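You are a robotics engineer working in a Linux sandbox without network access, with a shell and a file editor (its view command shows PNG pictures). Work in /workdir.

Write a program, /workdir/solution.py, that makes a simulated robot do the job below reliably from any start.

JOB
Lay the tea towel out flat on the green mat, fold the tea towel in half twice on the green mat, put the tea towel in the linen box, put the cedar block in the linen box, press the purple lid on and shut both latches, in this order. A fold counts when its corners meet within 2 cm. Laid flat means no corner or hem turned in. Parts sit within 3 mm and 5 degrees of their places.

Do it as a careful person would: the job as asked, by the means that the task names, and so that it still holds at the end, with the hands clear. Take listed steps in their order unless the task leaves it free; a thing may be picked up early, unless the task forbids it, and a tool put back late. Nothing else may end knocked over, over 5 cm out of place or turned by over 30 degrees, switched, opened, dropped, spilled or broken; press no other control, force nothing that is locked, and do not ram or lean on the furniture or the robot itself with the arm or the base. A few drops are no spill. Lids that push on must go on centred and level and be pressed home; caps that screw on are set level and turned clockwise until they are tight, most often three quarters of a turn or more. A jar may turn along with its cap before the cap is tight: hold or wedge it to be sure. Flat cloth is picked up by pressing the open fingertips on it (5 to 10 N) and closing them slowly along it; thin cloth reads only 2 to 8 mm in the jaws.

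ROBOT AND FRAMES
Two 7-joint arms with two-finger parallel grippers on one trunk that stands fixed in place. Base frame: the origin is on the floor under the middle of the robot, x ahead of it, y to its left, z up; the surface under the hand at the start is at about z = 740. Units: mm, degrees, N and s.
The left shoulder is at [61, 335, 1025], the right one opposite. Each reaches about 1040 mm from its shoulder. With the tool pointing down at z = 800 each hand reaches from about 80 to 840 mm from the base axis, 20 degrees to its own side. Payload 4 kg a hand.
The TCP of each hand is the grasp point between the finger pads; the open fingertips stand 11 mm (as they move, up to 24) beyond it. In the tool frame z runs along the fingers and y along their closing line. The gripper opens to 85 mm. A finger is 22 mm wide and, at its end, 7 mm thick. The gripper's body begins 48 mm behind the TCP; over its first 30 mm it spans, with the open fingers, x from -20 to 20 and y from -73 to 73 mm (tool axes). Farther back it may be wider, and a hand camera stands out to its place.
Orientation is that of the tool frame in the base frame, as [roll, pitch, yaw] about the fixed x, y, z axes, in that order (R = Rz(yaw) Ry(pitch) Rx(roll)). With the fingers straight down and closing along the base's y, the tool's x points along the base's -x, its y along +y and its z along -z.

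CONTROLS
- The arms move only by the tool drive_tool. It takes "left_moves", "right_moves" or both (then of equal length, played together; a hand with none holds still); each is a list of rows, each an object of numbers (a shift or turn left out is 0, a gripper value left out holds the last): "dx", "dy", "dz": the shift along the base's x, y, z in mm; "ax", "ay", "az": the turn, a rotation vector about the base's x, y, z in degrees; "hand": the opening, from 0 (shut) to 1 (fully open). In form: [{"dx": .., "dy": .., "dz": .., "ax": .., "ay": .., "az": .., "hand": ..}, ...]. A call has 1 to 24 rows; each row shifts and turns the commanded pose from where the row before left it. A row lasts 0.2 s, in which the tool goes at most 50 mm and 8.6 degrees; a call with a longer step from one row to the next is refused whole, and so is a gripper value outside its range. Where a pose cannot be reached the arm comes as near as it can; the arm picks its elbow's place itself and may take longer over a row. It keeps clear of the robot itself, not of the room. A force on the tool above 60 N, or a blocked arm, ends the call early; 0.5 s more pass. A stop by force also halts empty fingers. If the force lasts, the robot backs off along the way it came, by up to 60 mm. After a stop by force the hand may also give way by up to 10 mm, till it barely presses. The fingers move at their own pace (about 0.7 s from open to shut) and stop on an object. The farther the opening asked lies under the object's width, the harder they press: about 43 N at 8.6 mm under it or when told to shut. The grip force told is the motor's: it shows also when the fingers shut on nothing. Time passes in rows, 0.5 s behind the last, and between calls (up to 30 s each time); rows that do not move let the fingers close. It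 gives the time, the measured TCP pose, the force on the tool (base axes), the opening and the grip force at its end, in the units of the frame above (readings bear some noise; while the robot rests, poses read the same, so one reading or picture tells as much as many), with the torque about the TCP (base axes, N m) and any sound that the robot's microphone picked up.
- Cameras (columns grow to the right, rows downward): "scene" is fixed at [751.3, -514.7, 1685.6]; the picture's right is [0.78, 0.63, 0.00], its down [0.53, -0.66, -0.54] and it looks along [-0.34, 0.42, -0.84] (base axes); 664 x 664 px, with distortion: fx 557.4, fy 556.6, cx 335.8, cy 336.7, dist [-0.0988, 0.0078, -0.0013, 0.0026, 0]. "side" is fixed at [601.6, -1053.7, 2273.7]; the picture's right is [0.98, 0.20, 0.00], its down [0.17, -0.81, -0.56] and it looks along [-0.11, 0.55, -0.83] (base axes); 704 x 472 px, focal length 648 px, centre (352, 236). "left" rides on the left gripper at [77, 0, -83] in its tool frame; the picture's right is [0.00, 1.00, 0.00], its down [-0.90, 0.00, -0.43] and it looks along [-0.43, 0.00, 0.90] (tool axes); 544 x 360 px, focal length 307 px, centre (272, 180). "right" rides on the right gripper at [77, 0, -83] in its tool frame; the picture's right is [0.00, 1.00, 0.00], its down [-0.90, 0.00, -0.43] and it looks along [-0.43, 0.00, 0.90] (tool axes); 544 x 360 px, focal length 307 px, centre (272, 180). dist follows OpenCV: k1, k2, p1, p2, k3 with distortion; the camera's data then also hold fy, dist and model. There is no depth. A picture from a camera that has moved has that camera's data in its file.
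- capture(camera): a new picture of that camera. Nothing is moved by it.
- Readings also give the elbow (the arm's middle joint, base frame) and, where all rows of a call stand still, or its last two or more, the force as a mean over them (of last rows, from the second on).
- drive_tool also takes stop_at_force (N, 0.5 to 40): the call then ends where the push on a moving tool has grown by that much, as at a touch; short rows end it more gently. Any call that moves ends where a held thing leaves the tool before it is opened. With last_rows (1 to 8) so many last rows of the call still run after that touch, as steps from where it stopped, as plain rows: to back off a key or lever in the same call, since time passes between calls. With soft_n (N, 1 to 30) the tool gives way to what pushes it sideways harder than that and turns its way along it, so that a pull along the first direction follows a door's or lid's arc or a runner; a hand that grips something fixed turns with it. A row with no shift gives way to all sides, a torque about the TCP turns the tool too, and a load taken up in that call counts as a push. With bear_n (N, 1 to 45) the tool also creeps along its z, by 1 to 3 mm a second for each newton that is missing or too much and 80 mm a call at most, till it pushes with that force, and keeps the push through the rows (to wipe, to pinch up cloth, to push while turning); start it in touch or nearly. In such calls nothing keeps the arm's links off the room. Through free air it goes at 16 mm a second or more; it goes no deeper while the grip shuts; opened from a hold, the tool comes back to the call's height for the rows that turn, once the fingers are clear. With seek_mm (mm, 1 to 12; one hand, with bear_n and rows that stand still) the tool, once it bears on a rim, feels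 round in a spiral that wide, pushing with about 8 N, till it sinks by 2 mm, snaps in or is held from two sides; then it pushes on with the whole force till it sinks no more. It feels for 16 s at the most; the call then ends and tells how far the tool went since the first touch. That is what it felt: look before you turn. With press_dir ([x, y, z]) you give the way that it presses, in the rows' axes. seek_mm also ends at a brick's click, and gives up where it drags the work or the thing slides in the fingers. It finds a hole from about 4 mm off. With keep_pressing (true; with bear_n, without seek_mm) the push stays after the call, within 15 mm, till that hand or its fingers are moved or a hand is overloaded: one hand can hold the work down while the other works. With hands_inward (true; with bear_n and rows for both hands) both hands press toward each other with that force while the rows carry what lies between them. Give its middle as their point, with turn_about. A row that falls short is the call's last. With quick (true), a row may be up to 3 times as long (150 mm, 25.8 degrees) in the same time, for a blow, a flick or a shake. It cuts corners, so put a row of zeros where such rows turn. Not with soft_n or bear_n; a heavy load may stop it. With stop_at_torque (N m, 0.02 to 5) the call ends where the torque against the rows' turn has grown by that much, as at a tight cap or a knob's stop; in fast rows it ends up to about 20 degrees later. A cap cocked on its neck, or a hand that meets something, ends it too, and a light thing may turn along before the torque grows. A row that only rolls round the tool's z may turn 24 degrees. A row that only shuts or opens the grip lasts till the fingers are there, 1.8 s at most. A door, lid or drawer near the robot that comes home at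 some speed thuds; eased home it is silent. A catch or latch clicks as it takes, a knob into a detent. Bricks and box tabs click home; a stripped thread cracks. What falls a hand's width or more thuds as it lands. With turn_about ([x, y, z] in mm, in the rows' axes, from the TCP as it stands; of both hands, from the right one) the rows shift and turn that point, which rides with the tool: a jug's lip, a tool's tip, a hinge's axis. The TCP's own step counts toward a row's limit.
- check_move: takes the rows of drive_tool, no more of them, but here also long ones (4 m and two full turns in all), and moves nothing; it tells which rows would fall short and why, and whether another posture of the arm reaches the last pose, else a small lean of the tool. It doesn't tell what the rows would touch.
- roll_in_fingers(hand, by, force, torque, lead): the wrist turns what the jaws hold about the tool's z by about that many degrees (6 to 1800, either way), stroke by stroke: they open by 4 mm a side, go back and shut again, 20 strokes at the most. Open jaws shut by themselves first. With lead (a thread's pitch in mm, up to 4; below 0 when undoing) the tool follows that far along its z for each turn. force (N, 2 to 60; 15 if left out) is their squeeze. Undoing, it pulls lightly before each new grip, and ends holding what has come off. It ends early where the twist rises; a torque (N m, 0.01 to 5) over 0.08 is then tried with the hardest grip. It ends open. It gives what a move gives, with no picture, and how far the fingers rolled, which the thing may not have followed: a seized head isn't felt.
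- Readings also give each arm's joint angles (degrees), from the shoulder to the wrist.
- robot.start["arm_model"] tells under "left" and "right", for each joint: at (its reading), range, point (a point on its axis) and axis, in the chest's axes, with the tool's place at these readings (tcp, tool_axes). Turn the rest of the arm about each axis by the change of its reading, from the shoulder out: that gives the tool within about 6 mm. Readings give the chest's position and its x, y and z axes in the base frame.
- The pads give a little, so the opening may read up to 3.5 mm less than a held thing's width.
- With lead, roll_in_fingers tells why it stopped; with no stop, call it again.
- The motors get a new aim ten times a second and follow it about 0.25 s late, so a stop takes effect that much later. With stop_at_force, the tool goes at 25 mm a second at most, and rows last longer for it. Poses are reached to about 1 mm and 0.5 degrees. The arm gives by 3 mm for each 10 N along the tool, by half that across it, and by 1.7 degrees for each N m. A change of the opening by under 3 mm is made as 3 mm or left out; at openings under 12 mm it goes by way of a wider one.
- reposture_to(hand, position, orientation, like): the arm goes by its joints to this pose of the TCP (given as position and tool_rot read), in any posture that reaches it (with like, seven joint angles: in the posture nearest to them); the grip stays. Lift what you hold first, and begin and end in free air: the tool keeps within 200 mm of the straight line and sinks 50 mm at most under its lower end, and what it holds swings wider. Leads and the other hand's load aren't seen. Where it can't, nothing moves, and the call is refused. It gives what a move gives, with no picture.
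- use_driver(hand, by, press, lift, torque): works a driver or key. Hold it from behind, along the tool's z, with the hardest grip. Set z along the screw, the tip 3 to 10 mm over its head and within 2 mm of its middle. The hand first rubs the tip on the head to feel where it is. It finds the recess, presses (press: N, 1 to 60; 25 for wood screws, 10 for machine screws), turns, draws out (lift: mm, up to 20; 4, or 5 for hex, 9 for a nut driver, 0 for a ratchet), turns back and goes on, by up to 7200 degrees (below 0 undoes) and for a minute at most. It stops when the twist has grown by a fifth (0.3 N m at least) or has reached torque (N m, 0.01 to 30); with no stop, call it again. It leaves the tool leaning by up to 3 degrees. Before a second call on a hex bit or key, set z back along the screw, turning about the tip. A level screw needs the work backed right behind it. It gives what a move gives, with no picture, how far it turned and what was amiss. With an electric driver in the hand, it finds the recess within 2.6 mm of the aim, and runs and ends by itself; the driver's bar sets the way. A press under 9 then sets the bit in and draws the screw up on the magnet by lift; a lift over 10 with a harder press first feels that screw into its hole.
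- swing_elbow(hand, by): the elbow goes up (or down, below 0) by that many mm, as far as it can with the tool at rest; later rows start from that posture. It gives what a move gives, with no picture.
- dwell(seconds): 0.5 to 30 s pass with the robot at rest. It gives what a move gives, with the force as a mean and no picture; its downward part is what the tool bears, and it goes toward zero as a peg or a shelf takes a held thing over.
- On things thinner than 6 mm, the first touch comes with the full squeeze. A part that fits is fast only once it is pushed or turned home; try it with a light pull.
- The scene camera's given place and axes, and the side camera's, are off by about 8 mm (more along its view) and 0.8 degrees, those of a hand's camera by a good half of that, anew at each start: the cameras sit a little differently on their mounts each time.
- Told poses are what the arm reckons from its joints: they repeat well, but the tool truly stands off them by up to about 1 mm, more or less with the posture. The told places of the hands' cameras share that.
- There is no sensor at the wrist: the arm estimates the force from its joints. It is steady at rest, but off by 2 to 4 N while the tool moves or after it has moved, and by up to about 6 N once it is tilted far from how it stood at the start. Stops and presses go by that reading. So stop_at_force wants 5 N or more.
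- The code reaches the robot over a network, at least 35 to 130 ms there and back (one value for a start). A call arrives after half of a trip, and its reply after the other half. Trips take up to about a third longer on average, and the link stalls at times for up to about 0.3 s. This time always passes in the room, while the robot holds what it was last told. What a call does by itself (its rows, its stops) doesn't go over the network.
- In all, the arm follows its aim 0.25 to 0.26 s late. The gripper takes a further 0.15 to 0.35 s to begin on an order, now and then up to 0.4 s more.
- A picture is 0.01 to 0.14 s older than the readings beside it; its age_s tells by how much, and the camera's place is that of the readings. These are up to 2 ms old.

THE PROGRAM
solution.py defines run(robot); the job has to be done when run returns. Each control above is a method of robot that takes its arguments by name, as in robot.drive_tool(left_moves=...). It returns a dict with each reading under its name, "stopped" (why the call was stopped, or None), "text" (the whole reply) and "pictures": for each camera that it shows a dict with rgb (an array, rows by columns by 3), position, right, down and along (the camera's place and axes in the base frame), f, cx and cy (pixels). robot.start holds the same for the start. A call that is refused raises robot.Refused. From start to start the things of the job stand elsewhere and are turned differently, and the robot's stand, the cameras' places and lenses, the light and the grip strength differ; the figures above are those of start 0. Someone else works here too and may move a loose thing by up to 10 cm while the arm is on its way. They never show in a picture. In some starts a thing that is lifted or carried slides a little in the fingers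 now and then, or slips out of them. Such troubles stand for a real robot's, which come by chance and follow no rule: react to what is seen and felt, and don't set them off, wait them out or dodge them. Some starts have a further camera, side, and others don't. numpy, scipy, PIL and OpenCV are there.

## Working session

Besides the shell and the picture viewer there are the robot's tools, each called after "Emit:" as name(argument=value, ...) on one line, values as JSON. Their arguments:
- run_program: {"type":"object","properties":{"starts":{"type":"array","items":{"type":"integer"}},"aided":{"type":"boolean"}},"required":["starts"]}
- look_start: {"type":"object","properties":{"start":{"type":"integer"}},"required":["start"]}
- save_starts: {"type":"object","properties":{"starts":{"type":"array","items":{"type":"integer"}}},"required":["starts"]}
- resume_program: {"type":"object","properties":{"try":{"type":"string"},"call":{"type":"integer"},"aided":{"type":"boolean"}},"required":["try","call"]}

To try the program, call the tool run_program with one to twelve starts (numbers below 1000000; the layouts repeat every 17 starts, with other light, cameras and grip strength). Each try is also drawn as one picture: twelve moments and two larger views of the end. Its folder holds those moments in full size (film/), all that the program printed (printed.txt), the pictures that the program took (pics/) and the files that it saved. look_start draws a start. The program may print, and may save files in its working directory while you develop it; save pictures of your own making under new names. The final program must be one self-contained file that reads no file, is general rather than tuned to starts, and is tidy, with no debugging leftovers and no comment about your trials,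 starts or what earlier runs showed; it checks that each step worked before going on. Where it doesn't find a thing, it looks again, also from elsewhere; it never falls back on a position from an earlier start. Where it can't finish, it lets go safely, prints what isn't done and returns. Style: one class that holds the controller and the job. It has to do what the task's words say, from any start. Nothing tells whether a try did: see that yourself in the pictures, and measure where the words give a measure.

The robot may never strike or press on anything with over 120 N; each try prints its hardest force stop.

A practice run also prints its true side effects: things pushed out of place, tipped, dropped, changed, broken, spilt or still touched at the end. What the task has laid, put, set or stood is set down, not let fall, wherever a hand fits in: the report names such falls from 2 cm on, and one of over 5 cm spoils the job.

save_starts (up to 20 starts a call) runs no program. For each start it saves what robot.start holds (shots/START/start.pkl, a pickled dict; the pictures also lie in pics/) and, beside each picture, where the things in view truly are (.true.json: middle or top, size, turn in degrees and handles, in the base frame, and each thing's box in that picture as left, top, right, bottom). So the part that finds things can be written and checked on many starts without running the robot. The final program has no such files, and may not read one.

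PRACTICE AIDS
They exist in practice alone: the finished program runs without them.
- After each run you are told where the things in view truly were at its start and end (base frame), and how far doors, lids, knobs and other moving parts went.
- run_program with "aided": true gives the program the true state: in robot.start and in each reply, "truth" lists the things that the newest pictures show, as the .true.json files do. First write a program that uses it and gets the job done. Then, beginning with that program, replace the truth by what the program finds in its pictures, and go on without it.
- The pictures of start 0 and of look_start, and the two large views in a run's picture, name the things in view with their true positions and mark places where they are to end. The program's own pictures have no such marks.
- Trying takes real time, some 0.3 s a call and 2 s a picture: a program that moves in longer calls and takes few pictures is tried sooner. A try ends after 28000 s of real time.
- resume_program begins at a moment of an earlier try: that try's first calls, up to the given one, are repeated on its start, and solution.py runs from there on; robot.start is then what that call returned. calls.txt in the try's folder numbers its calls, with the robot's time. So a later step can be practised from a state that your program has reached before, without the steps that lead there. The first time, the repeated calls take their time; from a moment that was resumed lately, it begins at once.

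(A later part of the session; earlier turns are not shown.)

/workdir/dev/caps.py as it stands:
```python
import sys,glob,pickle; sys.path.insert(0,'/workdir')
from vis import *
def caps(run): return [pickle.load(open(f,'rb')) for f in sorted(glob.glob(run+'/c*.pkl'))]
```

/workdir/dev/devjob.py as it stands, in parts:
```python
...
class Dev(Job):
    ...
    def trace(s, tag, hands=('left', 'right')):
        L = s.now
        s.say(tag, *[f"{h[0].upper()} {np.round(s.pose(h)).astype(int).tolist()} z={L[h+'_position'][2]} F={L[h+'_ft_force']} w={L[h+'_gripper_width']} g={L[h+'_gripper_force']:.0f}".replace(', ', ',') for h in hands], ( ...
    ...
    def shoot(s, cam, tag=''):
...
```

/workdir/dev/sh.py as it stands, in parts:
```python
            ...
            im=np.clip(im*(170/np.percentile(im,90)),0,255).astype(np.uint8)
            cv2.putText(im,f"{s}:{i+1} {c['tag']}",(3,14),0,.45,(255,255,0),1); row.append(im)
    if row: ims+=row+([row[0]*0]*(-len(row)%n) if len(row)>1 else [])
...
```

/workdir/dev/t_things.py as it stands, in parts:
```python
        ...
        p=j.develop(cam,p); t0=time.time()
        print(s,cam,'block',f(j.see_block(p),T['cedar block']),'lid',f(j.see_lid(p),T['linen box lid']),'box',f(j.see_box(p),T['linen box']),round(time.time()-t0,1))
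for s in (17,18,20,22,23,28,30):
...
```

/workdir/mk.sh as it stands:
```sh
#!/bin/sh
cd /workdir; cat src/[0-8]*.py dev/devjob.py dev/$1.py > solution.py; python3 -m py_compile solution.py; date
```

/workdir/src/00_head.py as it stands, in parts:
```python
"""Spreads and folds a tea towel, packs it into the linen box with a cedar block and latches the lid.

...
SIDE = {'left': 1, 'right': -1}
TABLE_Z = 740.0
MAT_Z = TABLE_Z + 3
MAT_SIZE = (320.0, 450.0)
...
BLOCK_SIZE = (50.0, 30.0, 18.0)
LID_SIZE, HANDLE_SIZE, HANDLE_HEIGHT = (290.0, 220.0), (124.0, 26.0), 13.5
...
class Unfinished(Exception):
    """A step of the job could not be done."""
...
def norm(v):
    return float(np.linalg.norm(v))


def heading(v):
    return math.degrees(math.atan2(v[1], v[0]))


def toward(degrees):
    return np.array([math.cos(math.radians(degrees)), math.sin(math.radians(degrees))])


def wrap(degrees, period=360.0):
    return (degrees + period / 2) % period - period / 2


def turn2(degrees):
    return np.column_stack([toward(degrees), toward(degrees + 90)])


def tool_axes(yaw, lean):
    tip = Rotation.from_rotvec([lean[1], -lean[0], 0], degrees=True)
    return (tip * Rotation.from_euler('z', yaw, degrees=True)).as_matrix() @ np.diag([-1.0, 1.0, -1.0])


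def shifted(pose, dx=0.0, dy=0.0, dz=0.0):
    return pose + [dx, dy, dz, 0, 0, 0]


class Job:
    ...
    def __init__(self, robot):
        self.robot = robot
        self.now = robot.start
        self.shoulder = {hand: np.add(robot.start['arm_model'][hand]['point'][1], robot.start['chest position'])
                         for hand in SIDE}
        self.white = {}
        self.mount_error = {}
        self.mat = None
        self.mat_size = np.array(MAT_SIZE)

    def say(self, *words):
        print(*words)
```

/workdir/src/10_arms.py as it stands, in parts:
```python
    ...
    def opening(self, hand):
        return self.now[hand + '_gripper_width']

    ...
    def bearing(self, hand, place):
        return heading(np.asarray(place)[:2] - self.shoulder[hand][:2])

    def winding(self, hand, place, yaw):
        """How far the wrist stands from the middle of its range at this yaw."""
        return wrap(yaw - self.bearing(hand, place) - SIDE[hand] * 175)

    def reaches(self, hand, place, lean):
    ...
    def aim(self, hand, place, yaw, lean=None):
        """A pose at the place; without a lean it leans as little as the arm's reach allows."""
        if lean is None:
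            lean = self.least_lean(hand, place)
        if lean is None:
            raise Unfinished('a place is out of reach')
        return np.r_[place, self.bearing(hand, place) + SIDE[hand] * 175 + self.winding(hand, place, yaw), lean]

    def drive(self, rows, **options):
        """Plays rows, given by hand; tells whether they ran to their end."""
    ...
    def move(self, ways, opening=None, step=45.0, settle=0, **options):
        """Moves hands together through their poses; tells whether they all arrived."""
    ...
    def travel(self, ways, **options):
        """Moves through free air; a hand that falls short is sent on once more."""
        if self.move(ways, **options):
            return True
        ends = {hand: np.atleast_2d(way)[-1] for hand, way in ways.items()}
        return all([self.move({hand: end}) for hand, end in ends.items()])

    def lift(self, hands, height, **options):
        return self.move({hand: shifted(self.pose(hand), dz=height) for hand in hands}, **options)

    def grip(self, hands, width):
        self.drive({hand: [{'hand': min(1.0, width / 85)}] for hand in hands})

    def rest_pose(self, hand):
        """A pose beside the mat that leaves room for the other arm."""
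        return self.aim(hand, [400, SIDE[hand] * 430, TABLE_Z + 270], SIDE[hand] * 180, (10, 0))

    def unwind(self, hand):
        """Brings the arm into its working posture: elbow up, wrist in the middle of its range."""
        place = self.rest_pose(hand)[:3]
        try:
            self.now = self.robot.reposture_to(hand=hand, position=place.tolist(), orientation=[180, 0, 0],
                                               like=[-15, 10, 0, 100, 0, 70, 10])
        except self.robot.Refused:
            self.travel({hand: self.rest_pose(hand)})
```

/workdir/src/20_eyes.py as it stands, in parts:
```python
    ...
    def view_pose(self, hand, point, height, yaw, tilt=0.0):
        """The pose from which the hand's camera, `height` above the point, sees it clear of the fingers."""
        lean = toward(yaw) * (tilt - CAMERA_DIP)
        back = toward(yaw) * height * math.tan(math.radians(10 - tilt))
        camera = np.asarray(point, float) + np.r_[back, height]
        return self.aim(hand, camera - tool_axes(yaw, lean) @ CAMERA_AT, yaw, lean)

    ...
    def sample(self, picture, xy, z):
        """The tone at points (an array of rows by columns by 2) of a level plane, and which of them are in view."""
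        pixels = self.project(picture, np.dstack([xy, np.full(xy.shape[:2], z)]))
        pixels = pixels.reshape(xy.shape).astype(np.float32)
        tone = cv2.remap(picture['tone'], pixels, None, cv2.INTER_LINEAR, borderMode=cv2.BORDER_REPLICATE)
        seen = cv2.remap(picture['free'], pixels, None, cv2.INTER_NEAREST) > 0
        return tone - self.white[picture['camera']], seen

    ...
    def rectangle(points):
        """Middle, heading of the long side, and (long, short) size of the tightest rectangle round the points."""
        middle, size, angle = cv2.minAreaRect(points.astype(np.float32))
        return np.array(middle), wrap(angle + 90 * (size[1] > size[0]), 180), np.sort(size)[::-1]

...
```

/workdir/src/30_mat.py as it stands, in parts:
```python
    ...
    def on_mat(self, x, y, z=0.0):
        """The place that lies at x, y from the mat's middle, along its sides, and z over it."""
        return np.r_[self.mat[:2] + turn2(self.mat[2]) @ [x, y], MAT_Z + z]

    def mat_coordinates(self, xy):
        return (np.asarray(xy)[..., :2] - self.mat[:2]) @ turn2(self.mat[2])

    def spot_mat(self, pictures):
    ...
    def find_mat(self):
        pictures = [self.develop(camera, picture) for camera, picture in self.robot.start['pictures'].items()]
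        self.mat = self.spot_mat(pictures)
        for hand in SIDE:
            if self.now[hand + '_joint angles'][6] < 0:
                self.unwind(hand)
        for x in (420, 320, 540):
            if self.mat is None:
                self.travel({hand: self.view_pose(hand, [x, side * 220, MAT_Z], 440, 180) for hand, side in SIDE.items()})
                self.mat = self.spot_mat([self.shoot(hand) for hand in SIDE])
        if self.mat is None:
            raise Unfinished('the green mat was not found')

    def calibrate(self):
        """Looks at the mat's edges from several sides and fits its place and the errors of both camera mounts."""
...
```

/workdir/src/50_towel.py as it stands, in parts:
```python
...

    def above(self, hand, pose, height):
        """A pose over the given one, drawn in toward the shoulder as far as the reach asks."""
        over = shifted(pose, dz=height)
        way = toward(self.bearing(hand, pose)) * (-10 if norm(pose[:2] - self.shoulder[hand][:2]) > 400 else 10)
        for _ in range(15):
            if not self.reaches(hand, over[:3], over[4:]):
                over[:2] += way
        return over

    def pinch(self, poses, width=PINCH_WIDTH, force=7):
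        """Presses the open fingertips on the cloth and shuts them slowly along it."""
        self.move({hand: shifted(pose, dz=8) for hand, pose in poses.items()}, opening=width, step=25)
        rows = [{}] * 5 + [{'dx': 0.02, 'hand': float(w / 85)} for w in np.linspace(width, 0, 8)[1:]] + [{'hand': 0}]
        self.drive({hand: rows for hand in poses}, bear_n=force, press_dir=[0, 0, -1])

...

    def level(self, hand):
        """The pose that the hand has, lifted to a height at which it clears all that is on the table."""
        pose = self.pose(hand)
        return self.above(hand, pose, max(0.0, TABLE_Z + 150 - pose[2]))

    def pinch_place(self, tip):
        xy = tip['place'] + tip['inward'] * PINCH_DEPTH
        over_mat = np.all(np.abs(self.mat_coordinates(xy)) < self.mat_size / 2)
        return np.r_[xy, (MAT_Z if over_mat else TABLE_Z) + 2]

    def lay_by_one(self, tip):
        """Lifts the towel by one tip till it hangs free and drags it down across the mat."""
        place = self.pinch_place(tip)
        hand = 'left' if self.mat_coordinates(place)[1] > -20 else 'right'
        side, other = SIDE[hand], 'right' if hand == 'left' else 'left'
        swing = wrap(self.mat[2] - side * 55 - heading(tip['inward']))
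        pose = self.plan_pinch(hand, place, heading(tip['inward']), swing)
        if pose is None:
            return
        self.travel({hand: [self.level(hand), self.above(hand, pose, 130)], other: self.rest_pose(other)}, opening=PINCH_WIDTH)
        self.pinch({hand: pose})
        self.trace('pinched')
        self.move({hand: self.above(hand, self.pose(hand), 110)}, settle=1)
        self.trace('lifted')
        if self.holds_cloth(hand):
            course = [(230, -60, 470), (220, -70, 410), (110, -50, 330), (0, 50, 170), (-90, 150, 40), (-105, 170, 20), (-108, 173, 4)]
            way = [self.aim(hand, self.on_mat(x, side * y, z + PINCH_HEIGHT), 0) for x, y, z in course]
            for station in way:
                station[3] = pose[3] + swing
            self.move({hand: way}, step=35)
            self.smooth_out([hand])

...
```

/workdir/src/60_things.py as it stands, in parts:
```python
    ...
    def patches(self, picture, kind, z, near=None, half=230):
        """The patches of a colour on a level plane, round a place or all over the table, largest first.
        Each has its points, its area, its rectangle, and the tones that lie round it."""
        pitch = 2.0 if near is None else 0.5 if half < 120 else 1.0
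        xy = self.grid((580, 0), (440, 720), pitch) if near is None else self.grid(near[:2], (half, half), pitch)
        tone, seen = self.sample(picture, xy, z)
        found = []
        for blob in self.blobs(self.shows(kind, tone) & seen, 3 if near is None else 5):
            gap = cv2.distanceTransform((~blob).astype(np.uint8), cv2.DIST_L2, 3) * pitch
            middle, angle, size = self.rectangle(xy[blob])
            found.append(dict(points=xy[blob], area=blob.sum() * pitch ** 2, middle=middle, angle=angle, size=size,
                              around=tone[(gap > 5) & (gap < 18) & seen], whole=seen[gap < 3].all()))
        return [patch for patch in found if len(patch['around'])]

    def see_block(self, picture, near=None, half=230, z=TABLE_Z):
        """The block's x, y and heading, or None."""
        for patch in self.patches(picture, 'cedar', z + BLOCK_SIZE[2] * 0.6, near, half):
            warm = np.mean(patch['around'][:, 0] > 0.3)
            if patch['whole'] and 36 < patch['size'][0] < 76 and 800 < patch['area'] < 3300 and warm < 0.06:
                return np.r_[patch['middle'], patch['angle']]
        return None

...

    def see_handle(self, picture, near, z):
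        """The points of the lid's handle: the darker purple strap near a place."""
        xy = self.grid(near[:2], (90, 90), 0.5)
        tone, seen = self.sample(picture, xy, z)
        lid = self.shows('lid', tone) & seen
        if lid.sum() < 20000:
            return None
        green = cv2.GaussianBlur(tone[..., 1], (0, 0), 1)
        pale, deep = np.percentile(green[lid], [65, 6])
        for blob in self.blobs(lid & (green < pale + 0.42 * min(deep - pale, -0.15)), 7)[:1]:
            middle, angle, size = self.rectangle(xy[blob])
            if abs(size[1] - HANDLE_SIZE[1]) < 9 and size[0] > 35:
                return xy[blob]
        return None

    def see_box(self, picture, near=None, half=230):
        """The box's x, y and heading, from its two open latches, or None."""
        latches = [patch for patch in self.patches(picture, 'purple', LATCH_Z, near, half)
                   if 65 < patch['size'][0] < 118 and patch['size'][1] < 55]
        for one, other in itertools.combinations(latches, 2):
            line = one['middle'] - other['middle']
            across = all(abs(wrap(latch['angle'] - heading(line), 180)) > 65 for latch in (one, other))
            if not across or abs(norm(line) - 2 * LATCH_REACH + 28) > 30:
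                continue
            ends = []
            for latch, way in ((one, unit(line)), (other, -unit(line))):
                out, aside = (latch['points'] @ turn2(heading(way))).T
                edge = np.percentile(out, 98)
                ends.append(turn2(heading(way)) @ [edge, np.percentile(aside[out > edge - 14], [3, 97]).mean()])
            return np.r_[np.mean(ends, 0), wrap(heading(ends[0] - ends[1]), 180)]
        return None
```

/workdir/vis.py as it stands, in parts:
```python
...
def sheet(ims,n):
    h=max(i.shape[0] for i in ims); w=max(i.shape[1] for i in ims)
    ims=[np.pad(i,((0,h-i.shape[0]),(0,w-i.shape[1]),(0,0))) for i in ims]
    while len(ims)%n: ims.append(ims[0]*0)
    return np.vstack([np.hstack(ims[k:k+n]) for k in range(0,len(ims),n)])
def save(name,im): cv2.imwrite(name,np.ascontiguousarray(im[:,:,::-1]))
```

```bash
cd /workdir && python3 - <<'E'
s=open('src/00_head.py').read()
s=s.replace("        self.mat_size = np.array(MAT_SIZE)\n","        self.mat_size = np.array(MAT_SIZE)\n        self.places = {}\n")
s=s.replace("def shifted(",'''def other(hand):
    return 'right' if hand == 'left' else 'left'


def finger_length(width):
    """How far the fingertips stand beyond the TCP at an opening."""
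    return float(np.interp(width, (0, 20, 36, 44, 60, 85), (24.1, 23.9, 22.8, 21.8, 19, 11)))


def shifted(''')
open('src/00_head.py','w').write(s)
s=open('src/10_arms.py').read()
s=s.replace('''        """A pose beside the mat that leaves room for the other arm."""
        return self.aim(hand, [400, SIDE[hand] * 430, TABLE_Z + 270], SIDE[hand] * 180, (10, 0))
''','''        """A pose out at the side that leaves room for the other arm."""
        return self.aim(hand, [370, SIDE[hand] * 600, TABLE_Z + 290], SIDE[hand] * 200, (10, SIDE[hand] * 8))

    def above(self, hand, pose, height):
        """A pose over the given one, drawn toward the middle of the arm's reach as far as that asks."""
        over = shifted(pose, dz=height)
        way = toward(self.bearing(hand, pose)) * (-10 if norm(pose[:2] - self.shoulder[hand][:2]) > 400 else 10)
        for _ in range(15):
            if not self.reaches(hand, over[:3], over[4:]):
                over[:2] += way
        return over

    def level(self, hand):
        """The pose that the hand has, lifted to a height at which it clears all that is on the table."""
        pose = self.pose(hand)
        return self.above(hand, pose, max(0.0, TABLE_Z + 150 - pose[2]))

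    def go(self, poses, **options):
        """Takes hands to poses over all that is on the table. A hand without a pose makes room."""
        poses = {hand: poses.get(hand, self.rest_pose(hand)) for hand in SIDE}
        ways = {hand: [self.level(hand), pose] for hand, pose in poses.items()}
        return self.travel(ways, **options)

    def at_tip(self, hand, tip, yaw, lean, width):
        """The pose that puts the point between the fingertips at `tip`."""
        return self.aim(hand, np.asarray(tip, float) - finger_length(width) * tool_axes(yaw, lean)[:, 2], yaw, lean)

    def nearer_hand(self, place):
        return 'left' if place[1] > -60 else 'right'
''')
s=s.replace("        place = self.rest_pose(hand)[:3]\n        try:\n            self.now = self.robot.reposture_to(hand=hand, position=place.tolist(), orientation=[180, 0, 0],","        try:\n            self.now = self.robot.reposture_to(hand=hand, position=[400, SIDE[hand] * 430, TABLE_Z + 270], orientation=[180, 0, 0],")
open('src/10_arms.py','w').write(s)
s=open('src/50_towel.py').read()
import re
a=s.index("    def above("); b=s.index("    def pinch(")
s=s[:a]+s[b:]
a=s.index("    def level("); b=s.index("    def pinch_place(")
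s=s[:a]+s[b:]
s=s.replace("side, other = SIDE[hand], 'right' if hand == 'left' else 'left'","side = SIDE[hand]")
open('src/50_towel.py','w').write(s)
s=open('src/30_mat.py').read()
s=s.replace("        self.mat = self.spot_mat(pictures)\n","        self.mat = self.spot_mat(pictures)\n        self.first_pictures = pictures\n")
open('src/30_mat.py','w').write(s)
s=open('src/60_things.py').read()
s=s.replace("for one, other in","for one, two in").replace("other['middle']","two['middle']").replace("in (one, other)","in (one, two)").replace("(other, -unit","(two, -unit")
s=s.replace('''"""The points of the lid's handle: the darker purple strap near a place."""''','''"""The x, y, heading and length of what shows of the lid's handle, the darker strap near a place."""''')
s=s.replace("self.sample(picture, xy, z)\n        lid =","self.sample(picture, xy, z + HANDLE_HEIGHT)\n        lid =")
s=s.replace("def see_handle(self, picture, near, z):","def see_handle(self, picture, near, z=TABLE_Z):")
s=s.replace('''            middle, angle, size = self.rectangle(xy[blob])
            if abs(size[1] - HANDLE_SIZE[1]) < 9 and size[0] > 35:
                return xy[blob]
''','''            middle, _, size = self.rectangle(xy[blob])
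            if abs(size[1] - HANDLE_SIZE[1]) < 9 and abs(size[0] - HANDLE_SIZE[0]) < 16:
                return np.r_[middle, wrap(heading(np.linalg.eigh(np.cov(xy[blob].T))[1][:, 1]), 180), size[0]]
''')
s+='''
    def look_at(self, hand, place, height, yaw=None):
        """Takes a picture of a place from above, or from as near to that as the hand reaches."""
        yaw = self.bearing(hand, place) + 180 if yaw is None else yaw
        for lower, tilt in ((0, 0), (0, -10), (40, -15), (80, -25), (0, 15), (0, 30), (0, 0)):
            pose = self.view_pose(hand, np.r_[place[:2], TABLE_Z], height - lower, yaw, tilt)
            if self.reaches(hand, pose[:3], pose[4:]):
                break
        self.go({hand: pose}, opening={hand: 0})
        return self.shoot(hand)

    def guesses(self, name, see):
        """Where to look for a thing: where it was last seen, where the fixed cameras show it, and then everywhere."""
        if name in self.places:
            yield self.places[name]
        yield from [place for place in map(see, self.first_pictures) if place is not None][:1]
        self.go({})
        for camera in set(self.robot.start['pictures']) - set(SIDE):
            place = see(self.shoot(camera))
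            if place is not None:
                yield place
        for y, x in itertools.product((350, 0, -350), (420, 700)):
            place = see(self.look_at(self.nearer_hand((x, y)), (x, y), 450))
            if place is not None:
                yield place

    def find(self, name, see, height, yaw=None):
        """Finds a thing and measures its place with a hand's camera."""
        for guess in self.guesses(name, see):
            hand = self.nearer_hand(guess)
            picture = self.look_at(hand, guess, height, yaw and yaw * SIDE[hand])
            place = see(picture, guess)
            if place is None and (guess := see(picture)) is not None:
                place = see(self.look_at(hand, guess, height, yaw and yaw * SIDE[hand]), guess)
            if place is not None:
                self.places[name] = place
                return place
        raise Unfinished(f'the {name} was not found')
'''
open('src/60_things.py','w').write(s)
E
cat > src/70_pack.py <<'E'
    # ---------------------------------------------------------------- the block

    def find_box(self):
        return self.find('box', self.see_box, 370, 90)

    def plan_block(self, block, box):
        """The hand, its poses for taking the block and for setting it down, and the width that it grips.
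        Both poses lean alike, across the closing line, so the block comes down as flat as it lay."""
        for slope, hand in itertools.product(range(0, 42, 3), SIDE):
            for turn, width in ((0, BLOCK_SIZE[1]), (180, BLOCK_SIZE[1]), (90, BLOCK_SIZE[0]), (270, BLOCK_SIZE[0])):
                height = 3 + 11 * math.sin(math.radians(slope))
                poses = [self.at_tip(hand, np.r_[xy, z + height], way + 180, toward(way) * slope, width) for xy, z, way in
                         ((block[:2], TABLE_Z, block[2] + turn), (box[:2], TABLE_Z + 4, self.bearing(hand, box)))]
                if abs(self.winding(hand, block, poses[0][3])) < 100 and all(
                        self.reaches(hand, pose[:3] + [0, 0, dz], pose[4:]) for pose in poses for dz in (0, 110)):
                    return hand, *poses, width
        raise Unfinished('the block is out of reach')

    def take_block(self, box):
        """Picks the block up; returns the plan for it, or None if it is not in the hand."""
        block = self.find('block', self.see_block, 330)
        for _ in range(3):
            hand, take, put, width = self.plan_block(block, box)
            self.go({hand: shifted(take, dz=110)}, opening={hand: width + 32})
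            self.travel({hand: self.backed(take, 45)})
            seen = self.see_block(self.shoot(hand), block, 70)
            if seen is None:
                return None
            moved, block = norm(seen[:2] - block[:2]) + abs(wrap(seen[2] - block[2], 180)) / 2, seen
            if moved < 8:
                break
        self.move({hand: take}, step=20)
        self.grip([hand], 0)
        self.lift([hand], 25, step=20)
        self.trace('block', [hand])
        if abs(self.opening(hand) - width + 2) < 6:
            return hand, put, width
        self.let_go(hand, width + 32)
        return None

    @staticmethod
    def backed(pose, distance):
        """The pose drawn back along the fingers."""
        return shifted(pose, *(-distance * tool_axes(pose[3], pose[4:])[:, 2]))

    def let_go(self, hand, width):
        """Sets down what the hand holds, opens the hand and lifts it clear."""
        if self.opening(hand) > 1:
            self.lift([hand], TABLE_Z + 20 - self.pose(hand)[2], step=5, stop_at_force=6)
        self.grip([hand], width)
        self.travel({hand: self.level(hand)})

    def block_in_box(self, box):
        picture = self.look_at(self.nearer_hand(box), box, 370, SIDE[self.nearer_hand(box)] * 90)
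        return any(patch['area'] > 700 and np.all(np.abs((patch['middle'] - box[:2]) @ turn2(box[2])) < (115, 85))
                   for patch in self.patches(picture, 'cedar', TABLE_Z + 30, box))

    def pack_block(self):
        for _ in range(5):
            box = self.find_box()
            plan = self.take_block(box)
            if plan is None:
                continue
            hand, put, width = plan
            if self.go({hand: shifted(put, dz=110)}) and self.opening(hand) > width / 2:
                self.move({hand: shifted(put, dz=45)}, step=25)
                self.let_go(hand, width + 14)
            if self.block_in_box(box):
                return
        raise Unfinished('the cedar block is not in the box')

    # ---------------------------------------------------------------- the lid

    def lid_pose(self, hand, lid, z):
        """The pose that grips the handle of the lid when that stands at height z."""
        yaw = lid[2] + 180 * round((SIDE[hand] * 180 - lid[2]) / 180)
        return self.at_tip(hand, np.r_[lid[:2], z + 6], yaw, (0, 0), HANDLE_SIZE[1])

    def surface(self, xy):
        return MAT_Z if np.all(np.abs(self.mat_coordinates(xy)) < self.mat_size / 2 + 60) else TABLE_Z

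    def take_lid(self, hand, lid, z):
        """Grips the lid's handle, after a last look from close by; tells whether it is in the hand."""
        for distance in (115, 100, 100):
            pose = shifted(self.lid_pose(hand, lid, z), dz=distance)
            self.go({hand: pose}, opening={hand: 42})
            seen = self.see_handle(self.shoot(hand), lid, z)
            self.say('handle', seen, lid)
            if seen is None:
                return False
            moved, lid = norm(seen[:2] - lid[:2]), seen
            if moved < 4:
                break
        pose = self.lid_pose(hand, lid, z)
        self.move({hand: shifted(pose, dz=16)}, step=25)
        self.move({hand: shifted(pose, dz=-12)}, step=3, stop_at_force=6)
        self.trace('touch', [hand])
        self.lift([hand], 3)
        self.grip([hand], 0)
        self.trace('gripped', [hand])
        self.shoot(hand)
        self.lift([hand], 20, step=10)
        self.trace('lifted', [hand])
        self.shoot(hand)
        return self.opening(hand) > HANDLE_SIZE[1] / 2
E
cat > dev/e33.py <<'E'
def tl(s, cam='scene', tag='x'):
    s.shoot(cam, tag); T = s.truth
    s.say(tag, 'lid', T['linen box lid']['centre'], T['linen box lid']['yaw'], T['linen box lid']['tilt'], 'box', T['linen box']['centre'], T['linen box']['yaw'], 'latches', T['linen box right latch']['now'], T['linen box left latch']['now'])
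def run(robot):
    s = Dev(robot)
    try:
        s.find_mat(); s.calibrate()
        s.pack_block(); s.say('block', s.truth['cedar block']['centre'], s.truth['cedar block']['tilt'])
        lid = s.find('lid', s.see_lid, 400, 180)
        s.take_lid('left', lid, TABLE_Z); tl(s)
        p = s.pose('left'); q = s.lid_pose('left', np.r_[s.on_mat(0, -20)[:2], s.mat[2]], MAT_Z); q[2] = p[2]
        s.move({'left': q}, step=30); s.let_go('left', 42); tl(s)
        box = s.find_box(); b2 = s.see_box(s.look_at('right', box, 370, -270), box); s.say('box', box, b2); box = (box + b2) / 2
        s.take_lid('right', np.r_[q[:2], s.mat[2]], MAT_Z); tl(s)
        p = s.pose('right'); q = s.lid_pose('right', box, MAT_Z); q[2] = p[2] + 70
        s.move({'right': [shifted(p, dz=70), q]}, step=30); tl(s); s.shoot('right')
        s.lift(['right'], -45, step=2, stop_at_force=6); s.trace('lid down', ['right']); tl(s)
        s.grip(['right'], 42); s.lift(['right'], 110); tl(s, 'right')
        s.move({'right': s.at_tip('right', np.r_[box[:2], 830], q[3], (0, 0), 0)}, opening=0)
        for f in (8, 20, 35):
            s.drive({'right': [{}] * 8}, bear_n=f, press_dir=[0, 0, -1]); s.trace('press', ['right']); tl(s)
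        s.lift(['right'], 100); tl(s)
        for way in (box[2], box[2] + 180):
            out = toward(way); side = toward(box[2] - 90)
            pts = [(200, 860), (200, 772), (192, 772), (190, 778), (190, 792), (186, 802), (178, 806), (170, 806)]
            lean = None
            for d in sorted(range(-45, 46, 3), key=abs):
                P = [s.at_tip('right', np.r_[box[:2] + out * r, z], box[2] - 180, side * d, 0) for r, z in pts]
                if all(s.reaches('right', p[:3], p[4:]) for p in P): break
            s.say('lean', d)
            s.go({'right': P[0]}, opening=0); s.move({'right': P[1:3]}, step=20); tl(s)
            s.move({'right': P[3:5]}, step=5); s.trace('l', ['right']); tl(s)
            s.move({'right': P[5:7]}, step=5); s.trace('l', ['right']); tl(s)
            s.move({'right': P[7]}, step=5); s.trace('l', ['right']); tl(s)
            s.move({'right': shifted(P[7], *(-out * 7))}, step=2); s.trace('l', ['right']); tl(s)
            s.move({'right': [P[6], P[0]]})
        s.look_at('right', box, 370, -90); tl(s)
    except Exception:
        import traceback; s.say(traceback.format_exc())
E
./mk.sh e33
```

```text
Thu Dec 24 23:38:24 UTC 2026
```

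Emit:
run_program(starts=[17,22], aided=true)

```text
start 17: the program ran to its end; ended at 144 s after 107 calls; force stops 0; side effects: none; picture: runs/033_start17/film.png
truly, at the start (base frame, mm): tea towel middle [700.0, -63.0, 762.0], its own corners [[757.0, 39.0, 742.0], [650.0, -60.0, 741.0], [682.0, -189.0, 742.0], [801.0, -45.0, 741.0]], 24% lying open; green mat top [390.0, -20.0, 743.0], turned -90.0 degrees; linen box top [425.0, -368.0, 744.0], turned -180.0 degrees; cedar block middle [664.0, 218.0, 749.0], turned -156.0 degrees; linen box lid middle [390.0, 338.0, 749.0], turned -180.0 degrees; linen box middle [425.0, -368.0, 775.0], turned -180.0 degrees; linen box left latch middle [589.0, -368.0, 784.0], turned to 118.0 degrees (shut 0.0, open 120.0); tennis ball middle [656.0, -239.0, 778.0], turned 125.0 degrees; ball dish middle [656.0, -239.0, 755.0], turned -55.0 degrees; linen box right latch middle [262.0, -368.0, 784.0], turned to 118.0 degrees (shut 0.0, open 120.0)
truly, at the end (base frame, mm): tea towel middle [700.0, -63.0, 762.0], its own corners [[757.0, 39.0, 742.0], [650.0, -60.0, 741.0], [682.0, -189.0, 742.0], [801.0, -45.0, 741.0]], 24% lying open; green mat top [390.0, -20.0, 743.0], turned -90.0 degrees; linen box top [409.0, -366.0, 744.0], turned -180.0 degrees; cedar block middle [408.0, -366.0, 752.0], turned 117.0 degrees; linen box lid middle [409.0, -366.0, 807.0], turned 180.0 degrees; linen box middle [409.0, -366.0, 775.0], turned -180.0 degrees; linen box left latch middle [572.0, -366.0, 796.0], turned to 78.7 degrees (shut 0.0, open 120.0); linen box right latch middle [245.0, -366.0, 784.0], turned to 118.4 degrees (shut 0.0, open 120.0); pawn middle [395.0, 727.0, 760.0], turned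 -83.0 degrees; die middle [452.0, 727.0, 751.0], turned -85.0 degrees; pawn middle [395.0, 783.0, 760.0], turned -97.0 degrees; dice shaker middle [515.0, 727.0, 760.0], turned -87.0 degrees; counter tub middle [452.0, 783.0, 757.0], turned -92.0 degrees; counter tub middle [452.0, 839.0, 757.0], turned -93.0 degrees; card pack middle [512.0, 815.0, 761.0], turned -94.0 degrees; tennis ball middle [656.0, -239.0, 778.0], turned 125.0 degrees
truly, parts that move: linen box left latch turns from 0 (shut) to 120 (open) degrees: 118 at the start, 78.7 to 118.2 on the way, 78.7 at the end; linen box right latch turns from 0 (shut) to 120 (open) degrees: 118 at the start, 118 to 118.4 on the way, 118.4 at the end

start 22: the program ran to its end; ended at 135 s after 107 calls; force stops 0; side effects: none; picture: runs/033_start22/film.png
truly, at the start (base frame, mm): tea towel middle [771.0, -15.0, 762.0], its own corners [[732.0, 114.0, 742.0], [717.0, -35.0, 741.0], [834.0, -85.0, 741.0], [838.0, 52.0, 741.0]], 23% lying open; green mat top [490.0, 30.0, 743.0], turned -90.0 degrees; linen box top [525.0, -318.0, 744.0], turned 180.0 degrees; cedar block middle [746.0, 441.0, 749.0], turned -73.0 degrees; linen box lid middle [490.0, 388.0, 749.0], turned 180.0 degrees; linen box middle [525.0, -318.0, 775.0], turned 180.0 degrees; linen box right latch middle [362.0, -318.0, 784.0], turned to 118.0 degrees (shut 0.0, open 120.0); linen box left latch middle [688.0, -318.0, 784.0], turned to 118.0 degrees (shut 0.0, open 120.0); tennis ball middle [750.0, -274.0, 778.0], turned 108.0 degrees; ball dish middle [750.0, -274.0, 755.0], turned -72.0 degrees
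truly, at the end (base frame, mm): tea towel middle [771.0, -15.0, 762.0], its own corners [[732.0, 114.0, 742.0], [717.0, -35.0, 741.0], [834.0, -85.0, 741.0], [838.0, 52.0, 741.0]], 23% lying open; green mat top [490.0, 30.0, 743.0], turned -90.0 degrees; cedar block middle [526.0, -318.0, 752.0], turned -55.0 degrees; linen box lid middle [518.0, -249.0, 817.0], turned -178.0 degrees; linen box middle [525.0, -318.0, 775.0], turned 180.0 degrees; linen box right latch middle [361.0, -318.0, 785.0], turned to 114.2 degrees (shut 0.0, open 120.0); linen box left latch middle [689.0, -318.0, 784.0], turned to 118.4 degrees (shut 0.0, open 120.0); tennis ball middle [750.0, -274.0, 778.0], turned 108.0 degrees; pawn middle [495.0, 777.0, 760.0], turned -83.0 degrees; ball dish middle [750.0, -274.0, 755.0], turned -72.0 degrees; die middle [552.0, 777.0, 751.0], turned -85.0 degrees; pawn middle [495.0, 833.0, 760.0], turned -97.0 degrees; counter tub middle [552.0, 833.0, 757.0], turned -92.0 degrees; dice shaker middle [615.0, 777.0, 760.0], turned -87.0 degrees; yellow t-shirt middle [825.0, -584.0, 776.0], its own corners (two of the hem, then the upper outer ends) [[755.0, -586.0, 745.0], [813.0, -584.0, 745.0], [852.0, -681.0, 745.0], [764.0, -506.0, 750.0]], the middle of its top edge [931.0, -600.0, 746.0], 21% lying open; wash basket middle [830.0, -595.0, 777.0], turned -90.0 degrees
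truly, parts that move: linen box right latch turns from 0 (shut) to 120 (open) degrees: 118 at the start, 114.1 to 118.3 on the way, 114.2 at the end; linen box left latch turns from 0 (shut) to 120 (open) degrees: 118 at the start, 118 to 118.4 on the way, 118.4 at the end
```

```bash
cd /workdir && for r in runs/033*; do echo == $r; grep -v " cap " $r/log.txt | cut -c1-200; done
```

```text
== runs/033_start17
[29s 47r] block L [658,214,793,204,16,7] z=793.3 F=[1.0,1.9,2.1] w=30.0 g=24 
[48s 85r] block [424.0, -368.0, 752.0] 0
[56s 101r] handle [388.4, 337.2, 0.4, 127.1] [392.4, 338.1, 0.0]
[58s 104r] handle [388.4, 337.4, 0.2, 127.0] [388.4, 337.2, 0.4, 127.1]
[62s 110r] touch L [389,337,772,180,0,0] z=772.1 F=[-0.9,-0.9,2.0] w=41.6 g=0 in row 7 (left hand): the force 
[64s 115r] gripped L [389,337,775,180,0,0] z=775.1 F=[1.5,3.9,-1.5] w=26.7 g=24 
[65s 118r] lifted L [389,337,795,180,0,0] z=795.0 F=[0.2,2.4,-0.1] w=26.7 g=24 
[65s 121r] x lid [390.0, 337.0, 769.0] -180.0 0 box [425.0, -368.0, 775.0] -180.0 latches 118.1 118.1
[72s 139r] x lid [391.0, -40.0, 752.0] -180.0 0 box [425.0, -368.0, 775.0] -180.0 latches 118.1 118.1
[83s 158r] box [424.4, -366.9, 0.0] [424.4, -367.6, 0.1]
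[87s 163r] handle [389.8, -40.0, -0.1, 127.0] [389.8, -40.0, 0.0]
[91s 169r] touch R [390,-40,775,-180,0,0] z=774.9 F=[-0.8,0.9,2.2] w=42.2 g=0 in row 7 (right hand): the force
[93s 173r] gripped R [390,-40,778,-180,0,0] z=778.0 F=[-0.3,2.3,1.6] w=26.7 g=24 
[94s 175r] lifted R [389,-40,798,-180,0,0] z=798.4 F=[-0.1,0.8,-0.2] w=26.7 g=24 
[94s 178r] x lid [390.0, -40.0, 773.0] -180.0 0 box [425.0, -368.0, 775.0] -180.0 latches 118.1 118.1
[97s 186r] x lid [426.0, -367.0, 842.0] 180.0 0 box [425.0, -368.0, 775.0] -180.0 latches 118.1 118.1
[102s 194r] SOUND heard snap
[102s 194r] lid down R [426,-366,832,-180,0,0] z=832.5 F=[-0.5,1.1,0.4] w=26.7 g=24 in row 20 (right hand): the forc
[102s 196r] x lid [426.0, -366.0, 807.0] 180.0 0 box [426.0, -366.0, 775.0] 180.0 latches 118.1 118.1
[104s 199r] x lid [426.0, -366.0, 807.0] 180.0 0 box [426.0, -366.0, 775.0] 180.0 latches 118.1 118.1
[108s 204r] press R [425,-368,843,-180,0,0] z=842.8 F=[-1.5,0.9,1.3] w=0.0 g=15 
[108s 206r] x lid [426.0, -366.0, 807.0] 180.0 0 box [426.0, -366.0, 775.0] 180.0 latches 118.1 118.1
[110s 210r] press R [424,-368,837,-180,0,0] z=836.9 F=[-3.8,3.2,20.1] w=0.0 g=14 
[110s 211r] x lid [426.0, -366.0, 807.0] 180.0 0 box [426.0, -366.0, 775.0] 180.0 latches 118.1 118.1
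[113s 216r] press R [425,-368,837,-180,0,0] z=836.8 F=[-5.6,4.1,32.8] w=0.0 g=14 
[113s 217r] x lid [426.0, -366.0, 807.0] 180.0 0 box [426.0, -366.0, 775.0] 180.0 latches 118.2 118.2
[114s 219r] SHORT right [424.8, -367.7, 936.8, -179.9, 0.2, 0.2] err [-0.5, 0.1, -14.2, 0.1, 0.0, -0.2] [-135, -50, -84, 110, -51, 81, 65]
[114s 221r] x lid [426.0, -367.0, 807.0] 180.0 0 box [426.0, -367.0, 775.0] 180.0 latches 118.2 118.2
[114s 221r] lean 0
[120s 230r] x lid [426.0, -367.0, 807.0] 180.0 0 box [426.0, -367.0, 775.0] 180.0 latches 118.2 118.2
[122s 232r] l R [614,-367,816,-180,0,0] z=815.8 F=[0.0,1.8,1.0] w=0.0 g=16 
[122s 234r] x lid [425.0, -367.0, 807.0] 180.0 0 box [425.0, -367.0, 775.0] 180.0 latches 118.2 105.7
[123s 236r] l R [603,-367,830,-180,0,0] z=830.2 F=[1.3,1.2,1.4] w=0.0 g=15 
[123s 238r] x lid [419.0, -367.0, 807.0] 180.0 0 box [419.0, -367.0, 775.0] 180.0 latches 118.2 83.7
[124s 240r] l R [594,-367,830,-180,0,0] z=830.4 F=[1.8,0.0,1.2] w=0.0 g=14 
[124s 241r] x lid [412.0, -366.0, 807.0] 180.0 0 box [412.0, -366.0, 775.0] 180.0 latches 118.2 81.0
[126s 245r] l R [587,-367,830,-180,0,0] z=830.1 F=[0.7,1.4,1.5] w=0.0 g=16 
[126s 246r] x lid [405.0, -366.0, 807.0] 180.0 0 box [405.0, -366.0, 775.0] 180.0 latches 118.2 78.7
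[127s 249r] lean -30
[131s 253r] SHORT right [232.4, -379.4, 792.9, -180.0, -0.0, 30.0] err [1.7, 0.5, 85.6, 0.3, -0.1, -0.7] [-175, -53, -85, 134, -42, 92, 122]
[131s 255r] x lid [405.0, -366.0, 807.0] 180.0 0 box [405.0, -366.0, 775.0] 180.0 latches 118.3 78.7
[132s 256r] SHORT right [234.4, -379.4, 812.9, -180.0, -0.0, 30.0] err [2.2, -0.4, 60.4, 0.4, 0.2, -1.4] [-175, -54, -85, 134, -44, 92, 123]
[132s 256r] l R [237,-380,873,-180,0,29] z=873.3 F=[-0.1,2.0,1.9] w=0.0 g=16 
[132s 258r] x lid [405.0, -366.0, 807.0] 180.0 0 box [405.0, -366.0, 775.0] 180.0 latches 118.3 78.7
[133s 260r] SHORT right [246.4, -379.4, 826.9, -180.0, -0.0, 30.0] err [-8.5, 0.4, 41.1, 0.5, 0.2, -1.3] [-175, -52, -88, 135, -45, 90, 122]
[133s 260r] l R [238,-379,868,-179,0,29] z=868.0 F=[-0.7,1.8,1.6] w=0.0 g=16 
[133s 261r] x lid [405.0, -366.0, 807.0] 180.0 0 box [405.0, -366.0, 775.0] 180.0 latches 118.3 78.7
[134s 262r] SHORT right [254.4, -379.4, 826.9, -180.0, -0.0, 30.0] err [-13.9, 1.0, 37.1, 0.5, 0.1, -1.9] [-175, -53, -88, 135, -46, 89, 121]
[134s 262r] l R [240,-378,864,-179,0,28] z=864.0 F=[-1.9,1.3,1.8] w=0.0 g=15 
[134s 264r] x lid [405.0, -366.0, 807.0] 180.0 0 box [405.0, -366.0, 775.0] 180.0 latches 118.3 78.7
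[139s 270r] l R [264,-378,835,-179,0,29] z=834.9 F=[-6.3,3.5,15.4] w=0.0 g=16 
[139s 272r] x lid [408.0, -366.0, 807.0] 180.0 0 box [408.0, -366.0, 775.0] 180.0 latches 118.4 78.7
[140s 273r] SHORT right [224.4, -379.4, 880.9, -180.0, -0.0, 30.0] err [39.8, 1.4, -46.0, 0.8, 0.0, -0.7] [-175, -65, -88, 133, -53, 98, 126]
[144s 280r] x lid [409.0, -366.0, 807.0] 180.0 0 box [409.0, -366.0, 775.0] -180.0 latches 118.4 78.7
== runs/033_start22
[28s 45r] block L [745,446,793,108,5,-17] z=792.7 F=[0.6,0.9,-1.6] w=30.0 g=21 
[45s 80r] block [526.0, -318.0, 752.0] 0
[53s 95r] handle [490.8, 387.2, -0.1, 125.5] [501.0, 389.0, 0.0]
[54s 97r] handle [490.0, 387.5, 0.1, 125.5] [490.8, 387.2, -0.1, 125.5]
[58s 103r] touch L [491,388,772,180,0,0] z=772.1 F=[0.7,0.1,2.3] w=42.2 g=0 in row 7 (left hand): the force 
[60s 108r] gripped L [491,388,775,180,0,0] z=774.8 F=[2.1,-0.9,-0.8] w=27.0 g=21 
[61s 111r] lifted L [490,387,795,180,0,0] z=794.6 F=[-0.8,-0.6,-1.3] w=27.0 g=21 
[61s 114r] x lid [489.0, 388.0, 769.0] -180.0 0 box [525.0, -318.0, 775.0] 180.0 latches 118.1 118.1
[68s 131r] x lid [491.0, 10.0, 752.0] -180.0 0 box [525.0, -318.0, 775.0] 180.0 latches 118.1 118.1
[79s 149r] box [525.5, -319.1, -0.1] [526.0, -318.3, 0.1]
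[83s 156r] handle [491.5, 9.5, -0.0, 126.0] [490.5, 9.0, -0.0]
[86s 162r] touch R [491,9,775,-180,0,0] z=774.7 F=[-1.2,-0.7,2.3] w=42.2 g=0 in row 7 (right hand): the force
[88s 164r] gripped R [492,9,778,-180,0,0] z=777.7 F=[-0.8,1.0,0.7] w=27.4 g=21 
[89s 167r] lifted R [492,9,798,-180,0,0] z=797.9 F=[-1.1,1.2,0.7] w=27.4 g=20 
[89s 169r] x lid [491.0, 10.0, 772.0] -180.0 0 box [525.0, -318.0, 775.0] 180.0 latches 118.1 118.1
[93s 176r] NOTE stopped in row 14 (right hand): the held thing left the tool; the commanded pose is now the measured one
[93s 177r] x lid [519.0, -237.0, 816.0] 179.0 5 box [525.0, -318.0, 775.0] 180.0 latches 118.1 118.1
[96s 183r] lid down R [523,-290,850,-180,0,0] z=849.6 F=[-2.4,0.2,3.1] w=0.0 g=15 in row 13 (right hand): the forc
[96s 185r] x lid [519.0, -237.0, 818.0] 179.0 2 box [525.0, -318.0, 775.0] 180.0 latches 118.1 118.1
[98s 190r] x lid [518.0, -250.0, 817.0] -178.0 5 box [525.0, -318.0, 775.0] 180.0 latches 118.2 118.2
[102s 194r] press R [526,-319,849,-180,0,0] z=848.6 F=[-3.2,0.4,9.5] w=0.0 g=17 
[102s 197r] x lid [518.0, -250.0, 819.0] -178.0 0 box [525.0, -318.0, 775.0] 180.0 latches 118.2 118.2
[104s 202r] press R [526,-319,848,-180,0,0] z=848.5 F=[-5.4,-1.0,20.4] w=0.0 g=17 
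[104s 204r] x lid [518.0, -249.0, 819.0] -178.0 0 box [525.0, -318.0, 775.0] 180.0 latches 118.2 118.2
[106s 208r] press R [527,-318,849,-180,0,0] z=848.6 F=[-6.8,-1.9,33.5] w=0.0 g=17 
[106s 210r] x lid [519.0, -249.0, 819.0] -178.0 0 box [525.0, -318.0, 775.0] 180.0 latches 118.3 118.3
[108s 212r] SHORT right [526.6, -318.5, 948.6, -180.0, -0.3, -0.0] err [-1.0, -0.8, -16.6, -0.1, 0.3, 0.0] [-33, 40, -59, 91, 37, 69, -33]
[108s 214r] x lid [518.0, -249.0, 817.0] -178.0 5 box [525.0, -318.0, 775.0] 180.0 latches 118.3 118.3
[108s 214r] lean 0
[112s 220r] x lid [518.0, -249.0, 817.0] -178.0 5 box [525.0, -318.0, 775.0] 180.0 latches 118.3 118.3
[114s 223r] l R [717,-318,817,-180,0,0] z=817.0 F=[-1.1,0.5,0.8] w=0.0 g=17 
[114s 224r] x lid [518.0, -249.0, 817.0] -178.0 5 box [525.0, -318.0, 775.0] 180.0 latches 118.3 118.3
[115s 226r] l R [704,-318,830,-180,0,0] z=830.2 F=[-1.7,1.7,2.1] w=0.0 g=17 
[115s 228r] x lid [518.0, -249.0, 817.0] -178.0 5 box [525.0, -318.0, 775.0] 180.0 latches 118.3 118.3
[116s 229r] l R [696,-319,830,-180,0,0] z=829.9 F=[-1.1,-0.3,2.1] w=0.0 g=17 
[116s 231r] x lid [518.0, -249.0, 817.0] -178.0 5 box [525.0, -318.0, 775.0] 180.0 latches 118.3 118.3
[118s 233r] l R [688,-319,830,-180,0,0] z=829.9 F=[-0.5,0.0,1.3] w=0.0 g=16 
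[118s 234r] x lid [518.0, -249.0, 817.0] -178.0 5 box [525.0, -318.0, 775.0] 180.0 latches 118.3 118.3
[119s 236r] lean 0
[124s 247r] x lid [518.0, -249.0, 817.0] -178.0 5 box [525.0, -318.0, 775.0] 180.0 latches 118.3 118.3
[126s 249r] l R [336,-319,816,-180,0,0] z=816.1 F=[-1.2,1.1,0.4] w=0.0 g=17 
[126s 250r] x lid [518.0, -249.0, 817.0] -178.0 5 box [525.0, -318.0, 775.0] 180.0 latches 114.1 118.3
[128s 253r] l R [347,-319,829,-180,0,0] z=829.4 F=[-0.5,1.5,1.8] w=0.0 g=17 
[128s 255r] x lid [518.0, -249.0, 817.0] -178.0 5 box [525.0, -318.0, 775.0] 180.0 latches 114.2 118.4
[129s 257r] l R [356,-319,831,-180,0,0] z=830.7 F=[-2.1,0.3,1.3] w=0.0 g=17 
[129s 258r] x lid [518.0, -249.0, 817.0] -178.0 5 box [525.0, -318.0, 775.0] 180.0 latches 114.2 118.4
[131s 260r] l R [363,-319,830,-180,0,0] z=829.9 F=[-2.4,0.9,0.8] w=0.0 g=16 
[131s 262r] x lid [518.0, -249.0, 817.0] -178.0 5 box [525.0, -318.0, 775.0] 180.0 latches 114.2 118.4
[135s 271r] x lid [518.0, -249.0, 817.0] -178.0 5 box [525.0, -318.0, 775.0] 180.0 latches 114.2 118.4
```

```bash
cd /workdir
python3 - <<'E'
import sys; sys.path.insert(0,'dev')
from off import *
ims=[]
for s in (17,22):
    cs=caps(f'runs/033_start{s}')
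    r=[(i,c) for i,c in enumerate(cs) if c['cam']=='right' and i>17]
    print([(i+1,c['tag']) for i,c in r])
    for i,c in r[2:]:
        im=np.clip(c['rgb']*1.3,0,255).astype(np.uint8); cv2.putText(im,f'{s}:{i+1}',(3,14),0,.5,(255,255,0),1); ims.append(cv2.resize(im,None,fx=.75,fy=.75,interpolation=cv2.INTER_AREA))
save('v/a.png',sheet(ims,3))
E
```

```text
[(20, 'look_at'), (21, 'look_at'), (22, 'take_lid'), (23, 'take_lid'), (24, 'take_lid'), (27, 'run'), (29, 'x'), (44, 'look_at')]
[(20, 'look_at'), (21, 'look_at'), (22, 'take_lid'), (23, 'take_lid'), (24, 'take_lid'), (27, 'run'), (29, 'x'), (44, 'look_at')]
```

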